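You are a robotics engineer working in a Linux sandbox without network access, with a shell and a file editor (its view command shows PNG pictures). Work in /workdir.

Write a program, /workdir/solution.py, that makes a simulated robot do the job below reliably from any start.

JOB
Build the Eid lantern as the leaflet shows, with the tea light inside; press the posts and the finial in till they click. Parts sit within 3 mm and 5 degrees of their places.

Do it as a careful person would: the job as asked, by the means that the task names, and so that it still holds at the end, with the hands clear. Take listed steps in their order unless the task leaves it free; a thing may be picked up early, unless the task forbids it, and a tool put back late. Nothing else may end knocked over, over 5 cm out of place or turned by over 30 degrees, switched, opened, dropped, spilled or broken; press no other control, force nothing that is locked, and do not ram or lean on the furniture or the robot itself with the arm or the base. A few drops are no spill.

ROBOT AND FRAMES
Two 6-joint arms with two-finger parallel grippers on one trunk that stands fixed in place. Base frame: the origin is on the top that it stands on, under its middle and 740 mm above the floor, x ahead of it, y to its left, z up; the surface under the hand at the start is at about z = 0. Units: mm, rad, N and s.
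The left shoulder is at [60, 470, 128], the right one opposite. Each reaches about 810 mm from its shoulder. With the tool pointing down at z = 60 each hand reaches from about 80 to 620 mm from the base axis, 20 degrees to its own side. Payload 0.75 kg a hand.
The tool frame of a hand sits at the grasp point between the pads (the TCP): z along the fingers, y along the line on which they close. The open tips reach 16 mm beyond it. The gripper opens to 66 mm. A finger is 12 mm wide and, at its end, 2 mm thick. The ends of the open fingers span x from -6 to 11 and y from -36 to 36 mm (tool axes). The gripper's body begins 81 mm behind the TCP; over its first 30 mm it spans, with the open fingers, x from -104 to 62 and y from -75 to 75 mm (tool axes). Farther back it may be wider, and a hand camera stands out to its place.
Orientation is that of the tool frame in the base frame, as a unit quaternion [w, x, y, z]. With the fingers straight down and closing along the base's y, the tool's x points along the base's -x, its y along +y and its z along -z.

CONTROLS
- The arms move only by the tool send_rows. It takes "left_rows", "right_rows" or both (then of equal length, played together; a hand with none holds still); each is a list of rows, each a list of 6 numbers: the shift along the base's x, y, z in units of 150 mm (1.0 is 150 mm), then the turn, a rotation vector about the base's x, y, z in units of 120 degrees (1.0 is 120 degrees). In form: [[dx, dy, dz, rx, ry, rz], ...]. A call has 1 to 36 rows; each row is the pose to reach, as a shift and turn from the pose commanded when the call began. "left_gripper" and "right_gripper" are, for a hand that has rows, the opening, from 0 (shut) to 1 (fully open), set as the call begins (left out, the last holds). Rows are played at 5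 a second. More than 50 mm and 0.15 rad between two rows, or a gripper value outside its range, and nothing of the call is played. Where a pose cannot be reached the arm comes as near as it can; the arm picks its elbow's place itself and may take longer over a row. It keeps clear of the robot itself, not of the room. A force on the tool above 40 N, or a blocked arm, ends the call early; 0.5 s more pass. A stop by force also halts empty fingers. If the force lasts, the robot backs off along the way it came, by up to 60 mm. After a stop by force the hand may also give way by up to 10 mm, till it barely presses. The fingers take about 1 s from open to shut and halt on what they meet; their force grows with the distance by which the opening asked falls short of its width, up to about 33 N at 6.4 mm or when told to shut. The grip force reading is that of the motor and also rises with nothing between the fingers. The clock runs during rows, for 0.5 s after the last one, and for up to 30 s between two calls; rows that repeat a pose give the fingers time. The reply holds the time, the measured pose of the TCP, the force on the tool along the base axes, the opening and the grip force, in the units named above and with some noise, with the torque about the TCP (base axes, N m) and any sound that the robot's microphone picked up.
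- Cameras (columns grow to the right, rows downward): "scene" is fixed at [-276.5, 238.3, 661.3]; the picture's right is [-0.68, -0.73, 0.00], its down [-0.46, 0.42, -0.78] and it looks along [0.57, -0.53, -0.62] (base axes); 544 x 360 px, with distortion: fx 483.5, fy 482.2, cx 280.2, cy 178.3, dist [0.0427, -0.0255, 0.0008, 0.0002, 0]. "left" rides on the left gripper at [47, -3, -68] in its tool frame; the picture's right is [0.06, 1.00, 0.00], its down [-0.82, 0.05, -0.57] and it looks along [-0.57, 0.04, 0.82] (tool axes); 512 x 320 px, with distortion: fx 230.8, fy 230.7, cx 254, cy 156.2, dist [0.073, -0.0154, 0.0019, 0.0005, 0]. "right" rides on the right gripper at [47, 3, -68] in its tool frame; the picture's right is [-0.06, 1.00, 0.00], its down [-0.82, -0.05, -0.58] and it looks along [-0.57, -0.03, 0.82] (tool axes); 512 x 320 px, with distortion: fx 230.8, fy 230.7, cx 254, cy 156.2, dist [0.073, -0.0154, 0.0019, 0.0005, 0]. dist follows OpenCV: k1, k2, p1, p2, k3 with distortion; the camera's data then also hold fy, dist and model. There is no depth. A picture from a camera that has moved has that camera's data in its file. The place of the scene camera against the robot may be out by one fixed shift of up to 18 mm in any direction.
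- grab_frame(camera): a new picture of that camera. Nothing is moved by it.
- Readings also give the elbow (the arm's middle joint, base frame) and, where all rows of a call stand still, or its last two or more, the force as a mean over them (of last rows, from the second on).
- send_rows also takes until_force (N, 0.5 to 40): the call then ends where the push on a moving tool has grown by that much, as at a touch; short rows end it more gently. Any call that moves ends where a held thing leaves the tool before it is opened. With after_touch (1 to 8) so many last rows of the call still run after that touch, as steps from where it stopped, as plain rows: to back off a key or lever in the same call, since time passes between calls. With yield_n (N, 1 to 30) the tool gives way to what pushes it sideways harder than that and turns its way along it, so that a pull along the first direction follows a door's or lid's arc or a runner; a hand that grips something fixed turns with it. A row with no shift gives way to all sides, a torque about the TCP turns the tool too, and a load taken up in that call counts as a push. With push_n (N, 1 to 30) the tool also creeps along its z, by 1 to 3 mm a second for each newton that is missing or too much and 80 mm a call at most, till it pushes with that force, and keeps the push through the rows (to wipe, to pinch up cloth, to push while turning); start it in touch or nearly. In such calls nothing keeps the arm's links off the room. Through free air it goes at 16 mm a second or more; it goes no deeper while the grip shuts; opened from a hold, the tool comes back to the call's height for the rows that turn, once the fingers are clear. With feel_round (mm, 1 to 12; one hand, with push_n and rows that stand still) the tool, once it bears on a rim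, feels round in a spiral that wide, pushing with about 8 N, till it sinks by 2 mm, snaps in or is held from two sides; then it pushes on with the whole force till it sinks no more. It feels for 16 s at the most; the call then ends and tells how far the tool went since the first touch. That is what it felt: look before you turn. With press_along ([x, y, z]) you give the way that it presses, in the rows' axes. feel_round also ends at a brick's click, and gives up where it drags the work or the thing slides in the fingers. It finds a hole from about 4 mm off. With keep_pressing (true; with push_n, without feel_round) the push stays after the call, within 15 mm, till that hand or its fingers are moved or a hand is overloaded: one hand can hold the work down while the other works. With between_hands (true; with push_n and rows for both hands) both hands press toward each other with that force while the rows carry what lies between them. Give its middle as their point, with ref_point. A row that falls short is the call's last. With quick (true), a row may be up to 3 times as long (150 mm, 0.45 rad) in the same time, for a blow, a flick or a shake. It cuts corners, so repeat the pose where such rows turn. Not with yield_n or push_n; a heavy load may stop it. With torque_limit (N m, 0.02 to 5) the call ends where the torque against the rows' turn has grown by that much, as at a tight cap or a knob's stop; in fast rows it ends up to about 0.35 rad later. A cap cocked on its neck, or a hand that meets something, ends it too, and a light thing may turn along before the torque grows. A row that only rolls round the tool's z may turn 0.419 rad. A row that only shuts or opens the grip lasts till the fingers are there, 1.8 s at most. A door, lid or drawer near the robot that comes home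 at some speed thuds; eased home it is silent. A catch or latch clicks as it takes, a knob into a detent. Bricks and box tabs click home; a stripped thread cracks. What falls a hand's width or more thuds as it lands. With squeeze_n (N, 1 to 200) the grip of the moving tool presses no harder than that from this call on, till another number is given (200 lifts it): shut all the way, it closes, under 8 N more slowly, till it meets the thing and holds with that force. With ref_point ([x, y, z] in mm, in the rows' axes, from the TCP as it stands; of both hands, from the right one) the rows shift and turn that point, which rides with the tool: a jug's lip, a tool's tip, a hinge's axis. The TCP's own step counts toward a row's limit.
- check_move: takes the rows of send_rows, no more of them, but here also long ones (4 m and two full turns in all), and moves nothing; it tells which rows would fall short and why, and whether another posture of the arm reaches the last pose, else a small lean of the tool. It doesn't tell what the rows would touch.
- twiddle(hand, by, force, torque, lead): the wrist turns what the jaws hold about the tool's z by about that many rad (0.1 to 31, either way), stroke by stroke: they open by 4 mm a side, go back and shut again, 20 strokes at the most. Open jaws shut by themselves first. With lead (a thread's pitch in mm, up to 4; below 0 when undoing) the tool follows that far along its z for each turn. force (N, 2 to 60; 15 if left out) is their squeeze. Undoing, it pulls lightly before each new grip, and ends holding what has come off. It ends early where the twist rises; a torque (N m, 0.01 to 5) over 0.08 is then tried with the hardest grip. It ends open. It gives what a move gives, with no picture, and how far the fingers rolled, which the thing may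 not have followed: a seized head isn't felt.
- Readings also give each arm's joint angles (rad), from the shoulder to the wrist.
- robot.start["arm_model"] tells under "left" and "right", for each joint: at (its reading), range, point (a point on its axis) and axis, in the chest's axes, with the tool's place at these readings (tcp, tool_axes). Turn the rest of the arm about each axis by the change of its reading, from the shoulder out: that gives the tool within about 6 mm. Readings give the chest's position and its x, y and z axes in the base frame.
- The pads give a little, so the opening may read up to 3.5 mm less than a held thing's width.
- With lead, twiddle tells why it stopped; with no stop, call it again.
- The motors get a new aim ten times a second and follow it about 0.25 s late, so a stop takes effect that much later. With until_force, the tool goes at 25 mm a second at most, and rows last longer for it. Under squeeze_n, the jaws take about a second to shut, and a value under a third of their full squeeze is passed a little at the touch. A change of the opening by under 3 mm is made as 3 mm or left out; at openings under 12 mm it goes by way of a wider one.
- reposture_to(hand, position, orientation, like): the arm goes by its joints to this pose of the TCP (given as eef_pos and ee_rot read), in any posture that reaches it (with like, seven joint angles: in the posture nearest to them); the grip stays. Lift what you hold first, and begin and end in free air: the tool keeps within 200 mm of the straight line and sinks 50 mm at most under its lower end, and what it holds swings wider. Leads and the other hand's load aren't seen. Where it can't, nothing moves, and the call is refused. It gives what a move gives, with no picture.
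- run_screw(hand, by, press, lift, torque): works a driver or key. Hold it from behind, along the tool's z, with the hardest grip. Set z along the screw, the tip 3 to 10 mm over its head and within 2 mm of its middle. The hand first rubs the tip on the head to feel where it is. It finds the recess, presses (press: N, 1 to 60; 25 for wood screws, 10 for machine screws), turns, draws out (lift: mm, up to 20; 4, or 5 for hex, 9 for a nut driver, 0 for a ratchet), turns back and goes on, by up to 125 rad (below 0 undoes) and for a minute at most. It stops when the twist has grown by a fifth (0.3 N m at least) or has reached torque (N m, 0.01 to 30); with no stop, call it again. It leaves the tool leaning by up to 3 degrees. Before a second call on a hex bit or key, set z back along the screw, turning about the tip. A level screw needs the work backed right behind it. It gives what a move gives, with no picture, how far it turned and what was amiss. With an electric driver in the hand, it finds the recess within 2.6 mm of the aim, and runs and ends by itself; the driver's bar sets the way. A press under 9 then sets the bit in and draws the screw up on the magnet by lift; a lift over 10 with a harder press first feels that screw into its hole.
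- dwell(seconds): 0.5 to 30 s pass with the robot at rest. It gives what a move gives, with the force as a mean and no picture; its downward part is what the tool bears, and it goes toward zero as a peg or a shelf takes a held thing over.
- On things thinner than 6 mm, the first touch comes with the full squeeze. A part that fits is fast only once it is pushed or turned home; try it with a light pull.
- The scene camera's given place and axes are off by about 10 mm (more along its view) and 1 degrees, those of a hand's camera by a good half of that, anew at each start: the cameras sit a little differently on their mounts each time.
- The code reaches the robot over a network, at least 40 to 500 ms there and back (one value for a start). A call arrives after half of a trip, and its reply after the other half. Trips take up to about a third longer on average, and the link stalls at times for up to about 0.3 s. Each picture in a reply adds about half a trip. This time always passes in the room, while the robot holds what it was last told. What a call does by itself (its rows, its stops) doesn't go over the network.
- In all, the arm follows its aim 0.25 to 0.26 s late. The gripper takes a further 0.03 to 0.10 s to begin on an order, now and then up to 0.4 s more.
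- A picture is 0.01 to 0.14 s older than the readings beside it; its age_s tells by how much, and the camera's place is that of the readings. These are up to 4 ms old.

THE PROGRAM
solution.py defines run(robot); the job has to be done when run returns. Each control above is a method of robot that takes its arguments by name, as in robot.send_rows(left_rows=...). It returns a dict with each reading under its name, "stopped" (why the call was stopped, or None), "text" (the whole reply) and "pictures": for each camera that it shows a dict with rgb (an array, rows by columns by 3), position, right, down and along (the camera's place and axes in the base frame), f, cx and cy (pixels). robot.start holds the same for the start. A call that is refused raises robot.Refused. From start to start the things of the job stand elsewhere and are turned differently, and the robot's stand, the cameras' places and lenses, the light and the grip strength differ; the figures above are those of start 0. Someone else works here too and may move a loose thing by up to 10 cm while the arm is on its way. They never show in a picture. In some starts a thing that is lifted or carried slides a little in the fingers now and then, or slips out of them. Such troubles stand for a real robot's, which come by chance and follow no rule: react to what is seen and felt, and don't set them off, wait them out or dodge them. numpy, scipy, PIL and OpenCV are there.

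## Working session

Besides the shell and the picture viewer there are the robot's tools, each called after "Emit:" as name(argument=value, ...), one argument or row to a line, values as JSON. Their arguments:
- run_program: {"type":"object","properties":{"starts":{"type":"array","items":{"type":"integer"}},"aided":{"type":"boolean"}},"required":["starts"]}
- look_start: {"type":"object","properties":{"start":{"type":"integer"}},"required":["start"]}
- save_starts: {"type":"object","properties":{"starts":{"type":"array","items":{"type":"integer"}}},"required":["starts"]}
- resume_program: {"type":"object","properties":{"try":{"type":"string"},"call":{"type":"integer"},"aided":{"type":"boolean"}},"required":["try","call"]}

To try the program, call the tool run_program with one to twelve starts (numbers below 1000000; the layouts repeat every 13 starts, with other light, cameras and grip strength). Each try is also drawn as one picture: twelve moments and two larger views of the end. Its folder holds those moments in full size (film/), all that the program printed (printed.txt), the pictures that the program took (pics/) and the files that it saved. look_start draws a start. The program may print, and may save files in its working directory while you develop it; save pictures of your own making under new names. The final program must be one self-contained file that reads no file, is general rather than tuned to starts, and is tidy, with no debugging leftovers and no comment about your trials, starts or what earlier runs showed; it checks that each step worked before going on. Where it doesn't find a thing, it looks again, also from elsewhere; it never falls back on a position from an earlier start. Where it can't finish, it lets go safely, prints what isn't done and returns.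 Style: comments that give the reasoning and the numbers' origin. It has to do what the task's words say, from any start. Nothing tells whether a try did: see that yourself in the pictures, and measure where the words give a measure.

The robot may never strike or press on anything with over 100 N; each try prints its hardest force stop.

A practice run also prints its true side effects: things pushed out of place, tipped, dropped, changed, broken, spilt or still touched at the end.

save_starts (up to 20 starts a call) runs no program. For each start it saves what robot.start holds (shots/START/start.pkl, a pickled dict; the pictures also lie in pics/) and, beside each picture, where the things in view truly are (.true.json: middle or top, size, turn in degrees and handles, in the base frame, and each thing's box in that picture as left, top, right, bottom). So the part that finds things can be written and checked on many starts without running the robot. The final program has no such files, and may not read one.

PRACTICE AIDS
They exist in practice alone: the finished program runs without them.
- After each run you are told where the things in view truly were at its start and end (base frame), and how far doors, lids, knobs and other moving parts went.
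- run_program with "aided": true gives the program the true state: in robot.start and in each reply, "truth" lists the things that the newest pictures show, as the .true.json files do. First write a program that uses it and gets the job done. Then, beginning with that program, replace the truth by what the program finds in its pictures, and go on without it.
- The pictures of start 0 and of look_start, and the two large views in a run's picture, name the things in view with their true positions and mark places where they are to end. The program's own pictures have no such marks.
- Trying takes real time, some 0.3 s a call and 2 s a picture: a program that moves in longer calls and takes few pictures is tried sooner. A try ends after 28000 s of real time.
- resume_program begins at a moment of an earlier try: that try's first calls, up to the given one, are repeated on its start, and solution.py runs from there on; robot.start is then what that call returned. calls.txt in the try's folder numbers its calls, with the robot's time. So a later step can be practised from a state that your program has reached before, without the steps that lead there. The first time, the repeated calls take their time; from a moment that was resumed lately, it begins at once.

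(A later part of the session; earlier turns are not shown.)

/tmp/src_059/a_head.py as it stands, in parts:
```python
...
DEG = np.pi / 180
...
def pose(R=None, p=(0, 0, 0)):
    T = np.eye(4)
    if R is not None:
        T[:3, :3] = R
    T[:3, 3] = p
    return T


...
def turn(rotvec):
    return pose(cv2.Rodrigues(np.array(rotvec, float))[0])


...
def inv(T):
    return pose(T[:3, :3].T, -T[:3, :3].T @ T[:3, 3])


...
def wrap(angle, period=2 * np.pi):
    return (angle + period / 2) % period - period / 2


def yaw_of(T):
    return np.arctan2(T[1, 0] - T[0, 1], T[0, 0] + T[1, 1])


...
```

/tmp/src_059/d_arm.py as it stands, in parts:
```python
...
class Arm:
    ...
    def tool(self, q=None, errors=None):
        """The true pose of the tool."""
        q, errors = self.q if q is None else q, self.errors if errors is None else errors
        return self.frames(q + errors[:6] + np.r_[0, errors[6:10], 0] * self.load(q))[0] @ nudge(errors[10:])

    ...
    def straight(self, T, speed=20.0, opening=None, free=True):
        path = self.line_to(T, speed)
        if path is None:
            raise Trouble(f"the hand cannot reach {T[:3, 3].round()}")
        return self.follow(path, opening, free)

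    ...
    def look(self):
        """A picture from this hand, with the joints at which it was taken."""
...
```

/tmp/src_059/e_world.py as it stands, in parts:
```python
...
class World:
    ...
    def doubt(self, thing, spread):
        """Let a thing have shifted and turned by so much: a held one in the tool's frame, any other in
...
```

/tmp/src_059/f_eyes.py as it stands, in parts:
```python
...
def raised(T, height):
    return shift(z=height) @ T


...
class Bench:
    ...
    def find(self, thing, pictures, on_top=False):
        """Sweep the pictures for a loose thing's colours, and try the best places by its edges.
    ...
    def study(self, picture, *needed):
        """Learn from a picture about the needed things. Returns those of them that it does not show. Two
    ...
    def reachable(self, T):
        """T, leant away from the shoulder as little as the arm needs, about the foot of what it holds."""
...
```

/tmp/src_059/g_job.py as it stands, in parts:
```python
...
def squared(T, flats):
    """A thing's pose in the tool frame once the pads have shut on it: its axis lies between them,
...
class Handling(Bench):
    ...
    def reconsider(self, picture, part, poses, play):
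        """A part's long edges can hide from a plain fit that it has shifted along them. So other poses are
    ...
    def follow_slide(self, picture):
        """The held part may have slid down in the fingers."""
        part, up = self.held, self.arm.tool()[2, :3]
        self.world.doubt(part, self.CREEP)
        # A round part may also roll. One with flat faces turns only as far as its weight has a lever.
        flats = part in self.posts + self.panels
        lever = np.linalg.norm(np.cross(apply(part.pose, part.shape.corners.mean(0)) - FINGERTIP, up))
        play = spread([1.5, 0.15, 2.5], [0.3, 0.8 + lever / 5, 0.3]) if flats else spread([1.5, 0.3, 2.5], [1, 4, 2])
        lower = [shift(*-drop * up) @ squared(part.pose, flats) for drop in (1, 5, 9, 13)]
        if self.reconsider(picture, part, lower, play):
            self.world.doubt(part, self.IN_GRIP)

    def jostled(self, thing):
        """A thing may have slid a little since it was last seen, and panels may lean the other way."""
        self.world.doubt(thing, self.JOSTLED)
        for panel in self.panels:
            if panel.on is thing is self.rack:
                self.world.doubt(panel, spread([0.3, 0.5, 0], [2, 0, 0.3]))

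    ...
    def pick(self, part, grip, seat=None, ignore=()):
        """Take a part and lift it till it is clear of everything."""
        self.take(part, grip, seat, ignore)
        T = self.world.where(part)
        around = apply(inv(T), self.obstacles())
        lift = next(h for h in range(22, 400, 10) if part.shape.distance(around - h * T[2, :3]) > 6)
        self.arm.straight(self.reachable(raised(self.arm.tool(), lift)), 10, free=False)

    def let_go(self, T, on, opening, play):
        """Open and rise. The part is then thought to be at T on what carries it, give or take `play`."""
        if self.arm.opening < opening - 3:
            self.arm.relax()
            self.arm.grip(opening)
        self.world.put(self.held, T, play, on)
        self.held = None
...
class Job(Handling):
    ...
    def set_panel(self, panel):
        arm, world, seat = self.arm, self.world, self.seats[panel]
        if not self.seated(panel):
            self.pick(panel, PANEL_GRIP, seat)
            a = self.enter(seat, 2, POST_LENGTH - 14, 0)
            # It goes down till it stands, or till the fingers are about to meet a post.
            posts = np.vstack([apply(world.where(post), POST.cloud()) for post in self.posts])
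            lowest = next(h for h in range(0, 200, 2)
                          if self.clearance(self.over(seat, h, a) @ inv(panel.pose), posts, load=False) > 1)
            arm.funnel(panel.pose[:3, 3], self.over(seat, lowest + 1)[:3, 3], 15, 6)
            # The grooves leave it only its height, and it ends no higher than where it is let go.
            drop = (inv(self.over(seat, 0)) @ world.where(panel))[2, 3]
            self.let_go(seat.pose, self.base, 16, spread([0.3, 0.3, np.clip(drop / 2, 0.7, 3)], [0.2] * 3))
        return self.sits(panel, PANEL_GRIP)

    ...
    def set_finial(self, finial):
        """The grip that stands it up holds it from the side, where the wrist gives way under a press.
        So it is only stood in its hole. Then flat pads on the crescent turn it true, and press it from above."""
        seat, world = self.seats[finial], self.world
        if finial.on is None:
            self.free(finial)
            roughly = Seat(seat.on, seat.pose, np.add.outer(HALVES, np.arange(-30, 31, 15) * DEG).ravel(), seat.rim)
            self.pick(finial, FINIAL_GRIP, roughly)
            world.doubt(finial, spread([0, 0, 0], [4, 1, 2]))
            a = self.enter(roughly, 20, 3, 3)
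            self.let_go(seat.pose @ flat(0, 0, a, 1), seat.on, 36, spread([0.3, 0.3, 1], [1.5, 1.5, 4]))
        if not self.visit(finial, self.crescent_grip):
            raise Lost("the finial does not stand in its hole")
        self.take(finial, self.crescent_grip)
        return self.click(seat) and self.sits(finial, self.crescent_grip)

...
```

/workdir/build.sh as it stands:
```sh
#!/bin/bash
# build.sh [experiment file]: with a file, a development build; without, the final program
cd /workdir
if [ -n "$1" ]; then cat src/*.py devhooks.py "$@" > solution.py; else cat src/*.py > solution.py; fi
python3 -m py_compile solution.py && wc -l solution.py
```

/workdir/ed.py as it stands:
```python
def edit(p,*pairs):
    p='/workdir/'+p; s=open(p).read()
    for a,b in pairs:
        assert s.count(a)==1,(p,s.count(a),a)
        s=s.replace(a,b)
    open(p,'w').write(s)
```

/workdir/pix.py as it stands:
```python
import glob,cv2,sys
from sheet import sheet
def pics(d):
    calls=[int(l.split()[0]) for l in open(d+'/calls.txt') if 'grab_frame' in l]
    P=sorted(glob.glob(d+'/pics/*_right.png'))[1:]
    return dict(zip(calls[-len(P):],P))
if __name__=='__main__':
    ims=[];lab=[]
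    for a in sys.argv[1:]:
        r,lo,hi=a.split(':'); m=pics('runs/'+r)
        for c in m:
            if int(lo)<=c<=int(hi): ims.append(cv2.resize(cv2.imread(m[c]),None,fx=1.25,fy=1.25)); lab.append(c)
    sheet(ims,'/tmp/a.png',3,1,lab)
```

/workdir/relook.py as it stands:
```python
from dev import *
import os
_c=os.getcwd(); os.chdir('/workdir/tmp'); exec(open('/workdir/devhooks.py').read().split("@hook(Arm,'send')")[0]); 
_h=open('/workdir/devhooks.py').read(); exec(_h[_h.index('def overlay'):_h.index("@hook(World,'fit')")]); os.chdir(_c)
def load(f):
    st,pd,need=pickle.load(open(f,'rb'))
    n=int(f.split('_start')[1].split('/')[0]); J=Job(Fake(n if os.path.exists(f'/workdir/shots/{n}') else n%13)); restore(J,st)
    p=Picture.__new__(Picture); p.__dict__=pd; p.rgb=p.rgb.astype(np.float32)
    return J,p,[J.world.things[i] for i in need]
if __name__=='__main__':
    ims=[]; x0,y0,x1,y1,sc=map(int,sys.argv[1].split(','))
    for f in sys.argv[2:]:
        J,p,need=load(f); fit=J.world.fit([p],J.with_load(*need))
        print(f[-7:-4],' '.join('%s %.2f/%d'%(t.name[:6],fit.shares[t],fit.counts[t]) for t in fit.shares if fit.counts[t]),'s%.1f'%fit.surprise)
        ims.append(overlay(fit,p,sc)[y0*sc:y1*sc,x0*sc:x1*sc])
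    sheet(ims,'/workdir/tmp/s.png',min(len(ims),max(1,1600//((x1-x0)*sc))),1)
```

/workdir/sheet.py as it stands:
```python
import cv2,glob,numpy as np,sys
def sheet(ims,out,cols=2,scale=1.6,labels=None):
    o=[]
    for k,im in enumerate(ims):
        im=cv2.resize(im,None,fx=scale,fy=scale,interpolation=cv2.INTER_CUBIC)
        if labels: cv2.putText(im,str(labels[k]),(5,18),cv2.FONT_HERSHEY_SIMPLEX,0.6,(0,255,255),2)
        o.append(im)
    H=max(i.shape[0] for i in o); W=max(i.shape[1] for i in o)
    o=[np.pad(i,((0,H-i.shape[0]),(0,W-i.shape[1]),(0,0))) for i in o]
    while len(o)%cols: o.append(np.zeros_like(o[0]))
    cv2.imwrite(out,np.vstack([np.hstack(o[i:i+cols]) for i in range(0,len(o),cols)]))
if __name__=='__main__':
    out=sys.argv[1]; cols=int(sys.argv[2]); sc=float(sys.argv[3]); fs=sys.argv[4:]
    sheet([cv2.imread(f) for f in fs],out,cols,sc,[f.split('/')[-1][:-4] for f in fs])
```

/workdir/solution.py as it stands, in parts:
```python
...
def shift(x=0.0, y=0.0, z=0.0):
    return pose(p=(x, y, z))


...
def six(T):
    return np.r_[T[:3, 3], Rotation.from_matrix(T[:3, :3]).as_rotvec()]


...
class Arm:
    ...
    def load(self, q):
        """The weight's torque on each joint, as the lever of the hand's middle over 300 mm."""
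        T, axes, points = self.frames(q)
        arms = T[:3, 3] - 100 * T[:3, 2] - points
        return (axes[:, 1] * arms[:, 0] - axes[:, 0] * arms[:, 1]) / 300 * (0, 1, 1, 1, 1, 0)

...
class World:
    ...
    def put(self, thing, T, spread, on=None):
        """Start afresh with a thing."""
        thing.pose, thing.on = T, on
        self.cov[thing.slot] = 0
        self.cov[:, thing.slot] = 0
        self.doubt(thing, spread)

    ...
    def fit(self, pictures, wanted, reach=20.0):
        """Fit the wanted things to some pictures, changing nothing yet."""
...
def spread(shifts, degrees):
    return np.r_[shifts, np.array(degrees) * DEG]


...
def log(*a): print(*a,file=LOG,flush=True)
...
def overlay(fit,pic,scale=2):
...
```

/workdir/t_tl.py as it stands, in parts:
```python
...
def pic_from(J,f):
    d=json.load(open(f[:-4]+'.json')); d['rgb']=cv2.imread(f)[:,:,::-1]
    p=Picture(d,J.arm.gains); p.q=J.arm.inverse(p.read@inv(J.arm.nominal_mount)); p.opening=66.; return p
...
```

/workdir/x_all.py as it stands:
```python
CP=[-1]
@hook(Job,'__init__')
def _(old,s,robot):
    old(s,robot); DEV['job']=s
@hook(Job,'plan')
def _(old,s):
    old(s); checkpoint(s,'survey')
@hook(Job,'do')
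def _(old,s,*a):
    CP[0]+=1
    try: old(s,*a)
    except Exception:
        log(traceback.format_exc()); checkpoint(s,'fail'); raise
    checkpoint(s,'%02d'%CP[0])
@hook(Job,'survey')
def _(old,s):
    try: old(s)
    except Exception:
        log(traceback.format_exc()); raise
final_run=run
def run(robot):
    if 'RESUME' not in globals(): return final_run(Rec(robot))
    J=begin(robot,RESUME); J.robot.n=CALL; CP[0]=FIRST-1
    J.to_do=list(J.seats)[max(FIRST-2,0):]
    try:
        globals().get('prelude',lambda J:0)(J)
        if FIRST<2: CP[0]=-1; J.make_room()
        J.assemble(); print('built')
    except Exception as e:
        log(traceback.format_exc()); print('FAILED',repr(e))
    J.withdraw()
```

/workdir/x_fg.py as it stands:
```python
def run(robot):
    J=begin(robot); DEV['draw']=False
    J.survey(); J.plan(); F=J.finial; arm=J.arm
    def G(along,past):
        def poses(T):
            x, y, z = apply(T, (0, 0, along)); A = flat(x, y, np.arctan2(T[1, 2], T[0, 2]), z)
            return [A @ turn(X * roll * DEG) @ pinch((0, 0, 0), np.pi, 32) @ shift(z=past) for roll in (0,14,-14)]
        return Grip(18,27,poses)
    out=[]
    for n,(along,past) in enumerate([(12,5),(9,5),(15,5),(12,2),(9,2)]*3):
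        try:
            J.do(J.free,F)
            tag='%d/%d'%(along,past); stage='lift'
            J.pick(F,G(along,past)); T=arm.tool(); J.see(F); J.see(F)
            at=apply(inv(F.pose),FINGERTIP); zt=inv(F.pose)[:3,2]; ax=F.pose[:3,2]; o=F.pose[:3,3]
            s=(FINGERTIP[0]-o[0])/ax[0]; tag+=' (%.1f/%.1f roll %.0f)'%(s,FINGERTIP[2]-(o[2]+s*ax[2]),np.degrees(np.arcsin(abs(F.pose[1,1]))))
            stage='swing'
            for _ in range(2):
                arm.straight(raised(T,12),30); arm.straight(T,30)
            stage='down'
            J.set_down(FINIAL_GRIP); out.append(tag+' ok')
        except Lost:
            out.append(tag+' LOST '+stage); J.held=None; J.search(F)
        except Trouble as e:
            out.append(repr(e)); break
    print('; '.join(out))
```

```bash
cd /workdir && cp /tmp/cand_059.py solution.py; grep "look.*finial" runs/060_start2001/log.txt | cut -c1-170 | tail -12; cat > t_f2.py <<'E'
from t_tl import *
from pix import pics
d='runs/059_start2001'; m=pics(d)
logt=open('runs/060_start2001/log.txt').read()
n=[int(l.split()[0]) for l in logt.split('\n') if ' look' in l and 'finial' in l and 'roof' in l and 'held' in l][0]
ims=[]
for c in (357,359,365,391,424,477,479):
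    J,p0,need=load('runs/060_start2001/look_%03d.pkl'%n); F=J.finial
    p=pic_from(J,m[c]); p.opening=p0.opening
    best=None
    for dz in (-4,0,4):
      for dx in (-4,0,4):
        J.world.put(F,shift(dx,0,dz)@(F.pose if best is None and dz==-4 and dx==-4 else P0) if 'P0' in globals() else (P0:=F.pose),spread([2,.4,2],[3,5,3]),J.arm)
        f=J.world.fit([p],[F])
        if best is None or f.merits[F]>best.merits[F]: best=f
    print(c,'share %.2f count %d merit %.2f'%(best.shares[F],best.counts[F],best.merits[F]),six(best.poses[F])*[1,1,1,57.3,57.3,57.3])
    ims.append(overlay(best,p,3)[0:200*3,170*3:330*3])
sheet(ims,'/tmp/a.png',4,1)
E
python3 t_f2.py
```

```text
 14   look finial 0.80/137 s3.4   -> tool [ 390.7 -241.3   74.1]
 16   look finial 0.81/167 s1.5   -> tool [ 390.2 -242.9   36.3]
 23   look finial 0.77/192 s0.3  grip [ 0.02 -0.01 -0.03 -0.15  0.04  0.01] -> held [-96.11 -89.71  35.17] [92.04  5.93  5.3 ]
342   look finial 0.94/48 s1.7   -> tool [ 167.1 -274.    75.9]
344   look finial 0.72/162 s4.9   -> tool [ 167.6 -273.5   33.4]
353   look roof 0.95/178 finial 0.66/174 s4.0  grip [ 1.21  0.12 -1.7  -3.59  1.    1.63] -> held [  0.59   0.94 203.69] [  0.07   1.18 -17.68]
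355   look roof 0.95/180 finial 0.67/175 s3.0  grip [ 0.19 -0.04 -0.29 -0.29  0.16  0.21] -> held [  0.32   1.   189.41] [  0.79  -0.19 -14.82]
365   look roof 0.95/216 finial 0.61/174 s1.5  grip [ 0.05  0.   -0.15 -0.28  0.05  0.24] -> held [  0.53   1.12 174.42] [  1.06   0.31 -14.65]
370   look base 1.00/4 post 1.00/19 green  0.11/9 roof 0.93/289 finial 0.64/103 s2.4   -> tool [ 184.1 -191.8  252.5]
372   look roof 0.99/277 finial 0.59/90 s1.7   -> tool [ 277.9 -196.4  265.7]
374   look roof 0.97/301 finial 0.56/108 s1.8   -> tool [ 278.3 -197.9  225.2]
386   look base 1.00/4 post 1.00/18 green  0.11/9 roof 0.96/289 finial 0.49/110 s2.8   -> tool [ 184.3 -190.4  251.1]
357 share 0.69 count 160 merit 0.30 [ -4.39  -0.03  15.27 -88.31  96.14 -47.6 ]
359 share 0.71 count 161 merit 0.30 [ -4.78  -0.12  15.26 -88.2   95.76 -47.87]
365 share 0.71 count 161 merit 0.30 [ -4.77  -0.13  15.25 -88.19  95.71 -47.78]
391 share 0.66 count 161 merit 0.29 [ -3.26  -0.21  15.61 -89.59  95.23 -47.05]
424 share 0.74 count 162 merit 0.32 [ -2.59  -0.14  15.24 -88.72  95.61 -46.76]
477 share 0.76 count 172 merit 0.31 [ -5.72  -0.09  12.35 -81.72  95.51 -47.68]
479 share 0.74 count 172 merit 0.31 [ -5.49  -0.12  12.09 -81.59  95.84 -47.08]
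```

View /tmp/a.png

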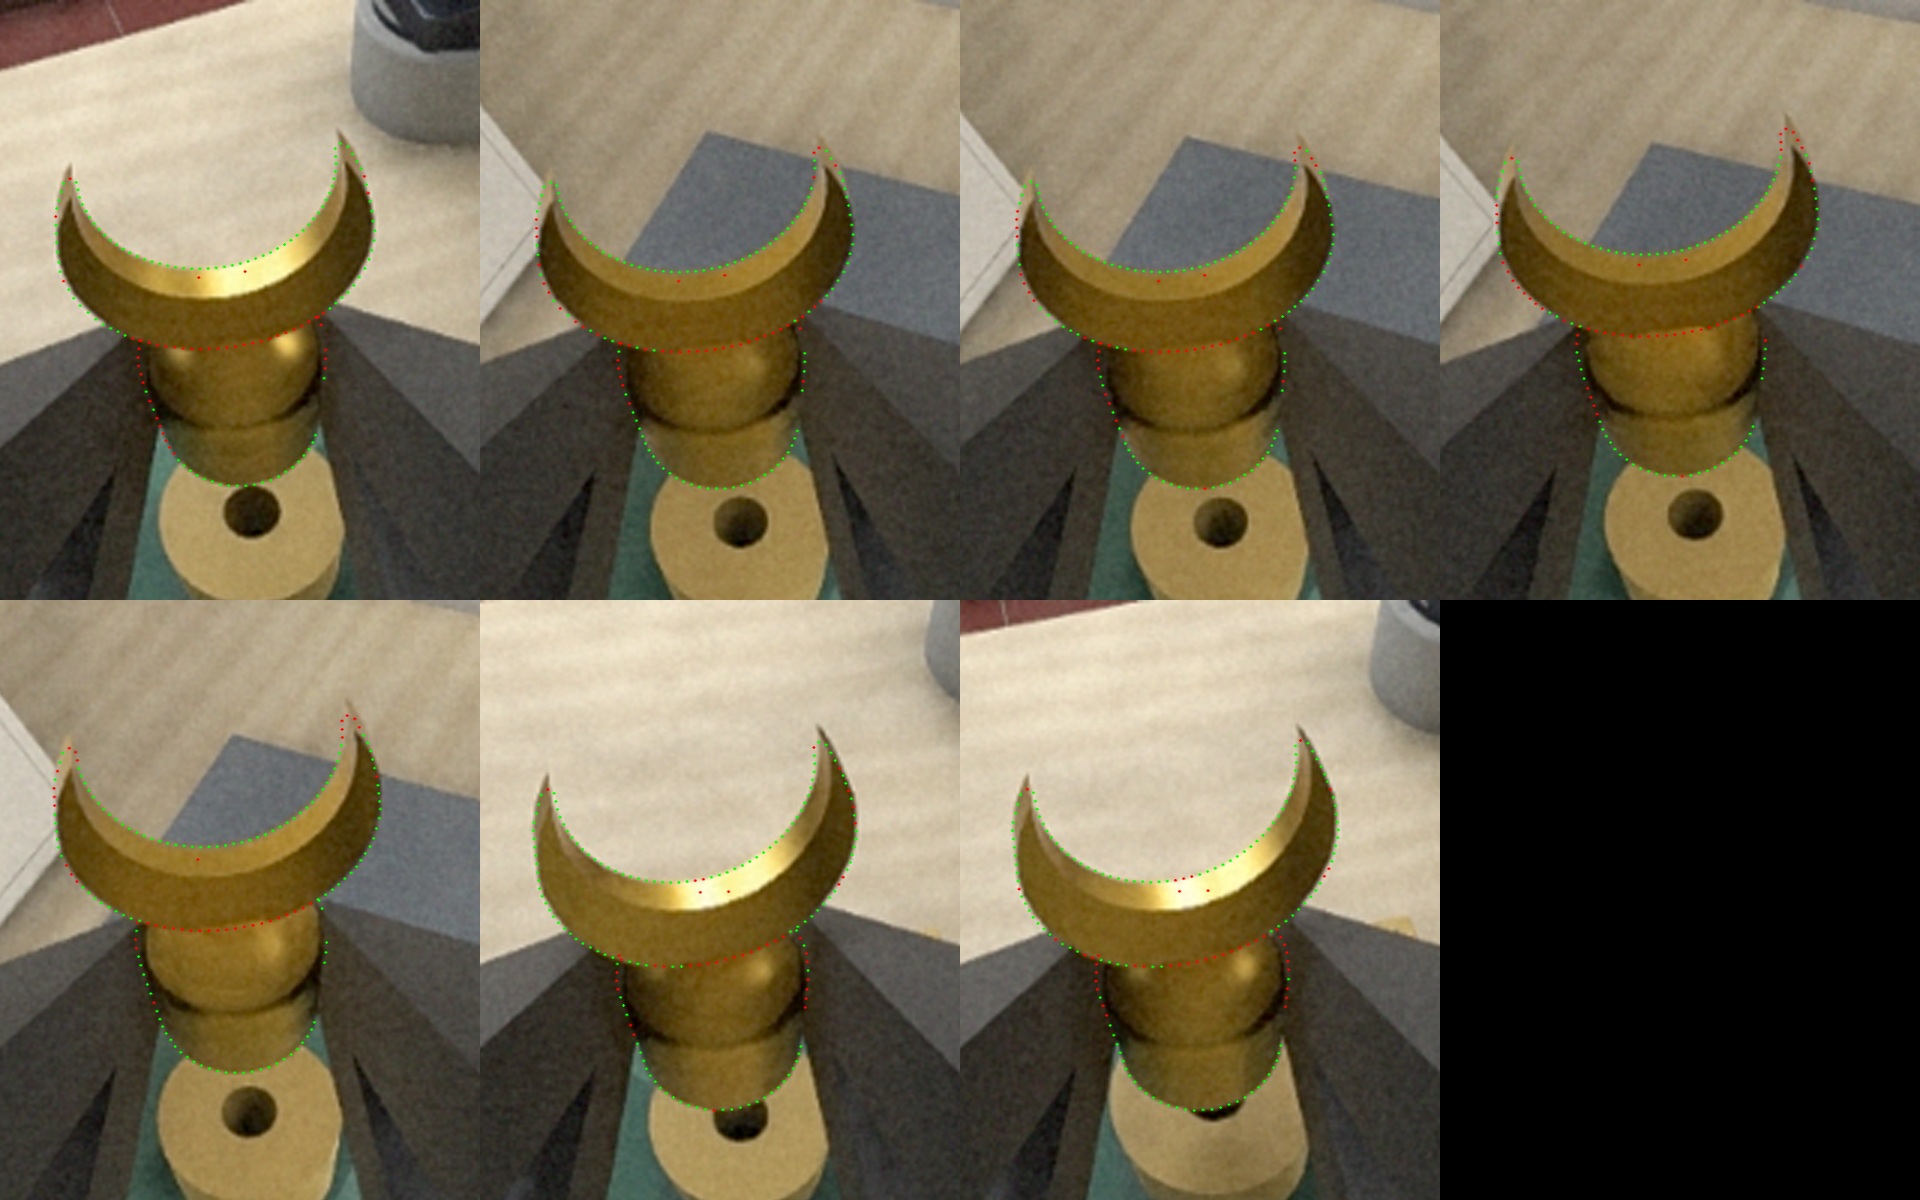

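```bash
cd /workdir && cat > t_f3.py <<'E'
from t_tl import *
from pix import pics
d='runs/059_start2001'; m=pics(d); print([c for c in m if 330<c<392])
J,p0,need=load('runs/060_start2001/look_353.pkl'); F=J.finial; prior=F.pose.copy()
def show(T): return 'origin %s axis %s crescent %s'%(T[:3,3],T[:3,2],T[:3,0])
print('prior in 060',show(prior))
for c in (357,359,391,424,477):
    J,p0,need=load('runs/060_start2001/look_353.pkl'); F=J.finial
    p=pic_from(J,m[c]); p.opening=p0.opening
    best=None
    for dz in (-4,0,4):
        J.world.put(F,shift(0,0,dz)@prior,spread([2,.4,2],[3,5,3]),J.arm)
        f=J.world.fit([p],[F])
        if best is None or f.merits[F]>best.merits[F]: best=f
    T=best.poses[F]; print(c,'%.2f'%best.shares[F],show(T))
    # capture range in roll and shift
    for name,ds in (('roll',[turn(Z*a*DEG) for a in range(-40,41,10)]),('along',[shift(z=a) for a in range(-8,9,2)]),('pitch',[shift(z=12)@turn(X*a*DEG)@shift(z=-12) for a in range(-20,21,5)])):
        out=[]
        for D in ds:
            J,p0,need=load('runs/060_start2001/look_353.pkl'); F=J.finial
            J.world.put(F,T@D,J.IN_GRIP,J.arm); J.world.doubt(F,spread([0,0,0],[4,1,2]))
            J.follow_slide(p); f=J.world.fit([p],[F]); out.append('%.2f'%f.shares[F])
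        print('   ',name,out)
ims=[cv2.resize(cv2.imread(m[c]),None,fx=1.2,fy=1.2) for c in m if 340<c<357 or c in (371,381,383,414,416)]
sheet(ims,'/tmp/a.png',3,1,[c for c in m if 340<c<357 or c in (371,381,383,414,416)])
E
python3 t_f3.py
```

```text
[340, 345, 347, 349, 357, 359, 361, 363, 365, 367, 369, 371, 381, 383, 391]
prior in 060 origin [-5.38  0.   13.62] axis [ 0.85 -0.   -0.52] crescent [ 0.03 -1.    0.04]
357 0.69 origin [-4.39 -0.03 15.27] axis [ 0.84  0.   -0.55] crescent [-0.05 -1.   -0.07]
    roll ['0.31', '0.34', '0.40', '0.54', '0.70', '0.56', '0.37', '0.34', '0.35']
    along ['0.33', '0.72', '0.72', '0.72', '0.70', '0.70', '0.70', '0.72', '0.72']
    pitch ['0.12', '0.72', '0.71', '0.71', '0.70', '0.71', '0.71', '0.71', '0.72']
359 0.71 origin [-4.78 -0.12 15.26] axis [ 0.84  0.   -0.54] crescent [-0.04 -1.   -0.07]
    roll ['0.35', '0.39', '0.39', '0.57', '0.73', '0.65', '0.36', '0.37', '0.35']
    along ['0.74', '0.71', '0.72', '0.73', '0.73', '0.73', '0.72', '0.74', '0.73']
    pitch ['0.73', '0.74', '0.73', '0.74', '0.73', '0.73', '0.71', '0.75', '0.73']
391 0.66 origin [-3.26 -0.21 15.61] axis [ 0.83  0.02 -0.55] crescent [-0.02 -1.   -0.07]
    roll ['0.33', '0.36', '0.42', '0.54', '0.66', '0.59', '0.41', '0.35', '0.32']
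    along ['0.16', '0.66', '0.66', '0.68', '0.66', '0.66', '0.69', '0.69', '0.69']
    pitch ['0.69', '0.69', '0.69', '0.67', '0.66', '0.66', '0.67', '0.71', '0.69']
424 0.73 origin [-2.64 -0.13 15.32] axis [ 0.84  0.01 -0.55] crescent [-0.03 -1.   -0.07]
    roll ['0.36', '0.40', '0.42', '0.53', '0.72', '0.65', '0.35', '0.40', '0.34']
    along ['0.19', '0.73', '0.72', '0.73', '0.72', '0.73', '0.73', '0.75', '0.74']
    pitch ['0.49', '0.74', '0.66', '0.72', '0.72', '0.74', '0.74', '0.74', '0.74']
477 0.76 origin [-5.72 -0.09 12.35] axis [ 0.87  0.01 -0.49] crescent [-0.07 -0.99 -0.14]
    roll ['0.40', '0.42', '0.48', '0.66', '0.75', '0.72', '0.43', '0.42', '0.36']
    along ['0.62', '0.74', '0.75', '0.75', '0.75', '0.75', '0.75', '0.76', '0.76']
    pitch ['0.75', '0.74', '0.75', '0.75', '0.75', '0.75', '0.74', '0.77', '0.76']
```

View /tmp/a.png

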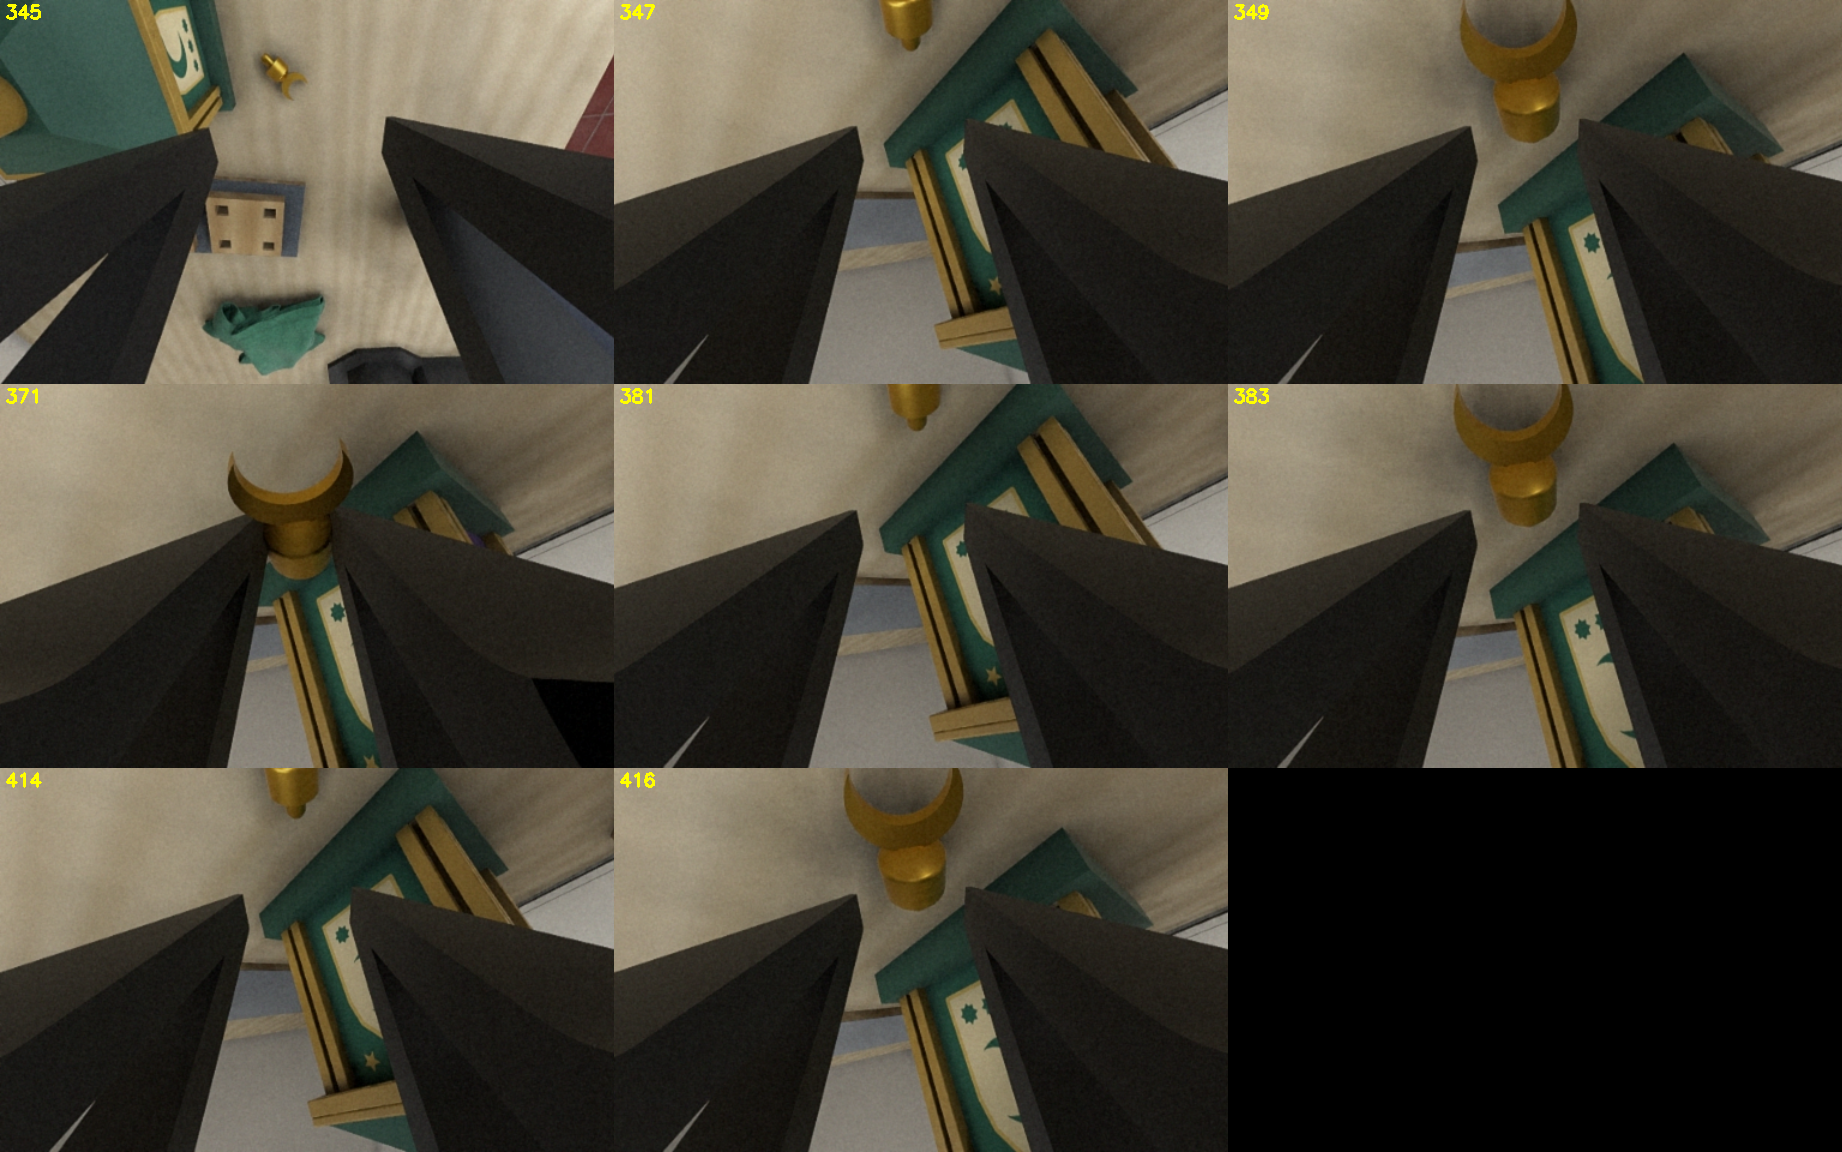

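```bash
cd /workdir && cat > /tmp/e2.py <<'E'
import sys; sys.path.insert(0,'/workdir')
from ed import edit
edit('src/g_job.py',
("""        lower = [shift(*-drop * up) @ squared(part.pose, flats) for drop in (1, 5, 9, 13)]
        if self.reconsider(picture, part, lower, play):
""","""        poses = [shift(*-drop * up) @ squared(part.pose, flats) for drop in (1, 5, 9, 13)]
        if part is self.finial:
            # Its roll hardly shows before it is taken, and a fit meets the crescent only from within 10 degrees.
            poses += [part.pose @ turn(Z * roll * DEG) for roll in range(15, 180, 15)]
        if self.reconsider(picture, part, poses, play):
"""))
E
python3 /tmp/e2.py && cat > t_f4.py <<'E'
from t_tl import *
from pix import pics
import time
d='runs/059_start2001'; m=pics(d)
J,p0,need=load('runs/060_start2001/look_353.pkl'); F=J.finial; prior=F.pose.copy()
for c in (357,391,458,477):
    J,p0,need=load('runs/060_start2001/look_353.pkl'); F=J.finial
    p=pic_from(J,m[c]); p.opening=p0.opening
    if c==458: continue
    J.world.put(F,prior,spread([2,.4,2],[3,5,3]),J.arm); T=J.world.fit([p],[F]).poses[F]
    out=[]
    for a in (-90,-52,-37,-22,-8,0,8,22,37,52):
        J,p0,need=load('runs/060_start2001/look_353.pkl'); F=J.finial
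        J.world.put(F,shift(1,0,-2)@T@turn(Z*a*DEG),J.IN_GRIP,J.arm); J.world.doubt(F,spread([0,0,0],[4,1,2]))
        t=time.time(); J.follow_slide(p); t=time.time()-t; f=J.world.fit([p],[F]); out.append('%.2f(%d)'%(f.shares[F],wrap(yaw_of(inv(T)@f.poses[F]),np.pi)/DEG))
    print(c,out,'%.1f s'%t)
# does it disturb any look with the finial held in the logged runs?
for f in sorted(glob.glob('runs/05[46]_start*/look_*.pkl')):
    st,pd,nd=pickle.load(open(f,'rb'))
    if st['held'] is None or st['things'][st['held']][0]!='finial': continue
    J,p,need=load(f); F=J.finial; a=F.pose.copy(); s0=J.world.fit([p],[F]).shares[F]
    J.follow_slide(p); r=wrap(yaw_of(inv(a)@F.pose),np.pi)/DEG
    if F.pose is not a and (abs(r)>5 or abs(yaw_of(inv(a)@F.pose))>1): print(f,'roll %.0f'%(yaw_of(inv(a)@F.pose)/DEG),'share %.2f -> %.2f'%(s0,J.world.fit([p],[F]).shares[F]),flush=True)
E
timeout 560 python3 t_f4.py
```

```text
357 ['0.72(0)', '0.74(1)', '0.74(1)', '0.74(1)', '0.73(1)', '0.69(0)', '0.72(2)', '0.73(1)', '0.73(1)', '0.73(1)'] 2.0 s
391 ['0.70(0)', '0.68(1)', '0.68(1)', '0.68(1)', '0.68(1)', '0.66(0)', '0.66(2)', '0.68(1)', '0.68(1)', '0.68(1)'] 1.9 s
477 ['0.75(3)', '0.77(3)', '0.77(3)', '0.77(3)', '0.76(3)', '0.75(2)', '0.76(3)', '0.76(3)', '0.76(3)', '0.76(3)'] 1.9 s
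runs/054_start93/look_029.pkl roll 165 share 0.54 -> 0.64
runs/054_start93/look_357.pkl roll 16 share 0.48 -> 0.71
runs/054_start93/look_359.pkl roll 12 share 0.58 -> 0.73
```

```bash
cd /workdir && cat > /tmp/e3.py <<'E'
import sys; sys.path.insert(0,'/workdir')
from ed import edit
edit('src/g_job.py',
("""        poses = [shift(*-drop * up) @ squared(part.pose, flats) for drop in (1, 5, 9, 13)]
        if part is self.finial:
            # Its roll hardly shows before it is taken, and a fit meets the crescent only from within 10 degrees.
            poses += [part.pose @ turn(Z * roll * DEG) for roll in range(15, 180, 15)]
        if self.reconsider(picture, part, poses, play):
""","""        lower = [shift(*-drop * up) @ squared(part.pose, flats) for drop in (1, 5, 9, 13)]
        if self.reconsider(picture, part, lower, play):
"""),
("""        self.arm.straight(self.reachable(raised(self.arm.tool(), lift)), 10, free=False)

""","""        self.arm.straight(self.reachable(raised(self.arm.tool(), lift)), 10, free=False)
        if part is self.finial:
            # Its roll hardly shows before it is taken, and a fit meets the crescent only from within 10 degrees.
            rolled = [part.pose @ turn(Z * roll * DEG) for roll in range(-75, 91, 15)]
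            self.reconsider(self.arm.look(), part, rolled, spread([1.5, 0.3, 2.5], [4, 4, 3]))
            self.world.doubt(part, spread([0, 0, 0], [4, 1, 2]))

"""),
("""            world.doubt(finial, spread([0, 0, 0], [4, 1, 2]))
            a = self.enter""","""            a = self.enter"""),
("""        seat, world = self.seats[finial], self.world
""","""        seat = self.seats[finial]
"""))
E
python3 /tmp/e3.py && sed -n '/def set_finial/,/def do/p' src/g_job.py && cat > t_f5.py <<'E'
from t_tl import *
from pix import pics
d='runs/059_start2001'; m=pics(d)
# does a wrong roll survive the two looks before the grip?
J,p0,need=load('runs/060_start2001/look_342.pkl'); F=J.finial
P=[pic_from(J,m[c]) for c in (347,349)]
for p in P: p.opening=27
print(J.find(F,[pic_from(J,m[345])]),six(F.pose)); J.study(P[0],F); J.study(P[1],F); T=F.pose.copy(); print('roll',np.arcsin(T[2,0])/DEG)
for a in (-35,-28,-20,-10,0,10,20,28,35):
    J,p0,need=load('runs/060_start2001/look_342.pkl'); F=J.finial
    J.world.put(F,T@turn(Z*a*DEG),J.sweep_spread[F]*(1,1,.1,1,1,1)); out=[]
    for p in P:
        J.jostled(F); miss=J.study(p,F); out.append((bool(miss),round(yaw_of(inv(T)@F.pose)/DEG)))
    print(a,out)
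# the new search, on the picture taken close over the table
for c in (371,405,438,458):
    J,p0,need=load('runs/060_start2001/look_353.pkl' if c!=458 else 'runs/060_start2001/look_023.pkl'); F=J.finial; prior=F.pose.copy()
    p=pic_from(J,m[c]); p.opening=p0.opening; out=[]
    for a in (-52,-37,-22,-8,0,8,22,37,52):
        J.world.put(F,prior@turn(Z*a*DEG),J.IN_GRIP,J.arm)
        J.reconsider(p,F,[F.pose@turn(Z*r*DEG) for r in range(-75,91,15)],spread([1.5,.3,2.5],[4,4,3]))
        f=J.world.fit([p],[F]); out.append('%.2f(%d)'%(f.shares[F],yaw_of(inv(prior)@F.pose)/DEG))
    print(c,out)
E
python3 t_f5.py
```

```text
    def set_finial(self, finial):
        """The grip that stands it up holds it from the side, where the wrist gives way under a press.
        So it is only stood in its hole. Then flat pads on the crescent turn it true, and press it from above."""
        seat = self.seats[finial]
        if finial.on is None:
            self.free(finial)
            roughly = Seat(seat.on, seat.pose, np.add.outer(HALVES, np.arange(-30, 31, 15) * DEG).ravel(), seat.rim)
            self.pick(finial, FINIAL_GRIP, roughly)
            a = self.enter(roughly, 20, 3, 3)
            self.let_go(seat.pose @ flat(0, 0, a, 1), seat.on, 36, spread([0.3, 0.3, 1], [1.5, 1.5, 4]))
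        if not self.visit(finial, self.crescent_grip):
            raise Lost("the finial does not stand in its hole")
        self.take(finial, self.crescent_grip)
        return self.click(seat) and self.sits(finial, self.crescent_grip)

    def do(self, step, part, grip):
True [ 181.3  -175.26    3.65    0.84   -1.86   -1.9 ]
roll -9.918167987189989
-35 [(False, -38), (False, -2)]
-28 [(False, -26), (False, 0)]
-20 [(False, -20), (False, -1)]
-10 [(False, -8), (False, 1)]
0 [(False, -3), (False, 1)]
10 [(False, 16), (False, 2)]
20 [(False, 21), (False, 1)]
28 [(False, 34), (False, 28)]
35 [(False, 35), (False, 27)]
371 ['0.71(8)', '0.71(8)', '0.71(8)', '0.71(8)', '0.71(9)', '0.72(8)', '0.71(8)', '0.71(8)', '0.71(8)']
405 ['0.73(7)', '0.73(7)', '0.73(7)', '0.71(7)', '0.67(5)', '0.75(8)', '0.71(7)', '0.71(7)', '0.71(7)']
438 ['0.75(8)', '0.75(8)', '0.75(8)', '0.75(8)', '0.76(9)', '0.76(8)', '0.75(8)', '0.75(8)', '0.75(8)']
458 ['0.10(-51)', '0.09(-37)', '0.07(-21)', '0.07(-8)', '0.07(0)', '0.08(7)', '0.07(21)', '0.07(37)', '0.09(51)']
```

```bash
cd /workdir && ./build.sh x_all.py
```

```text
2290 solution.py
```

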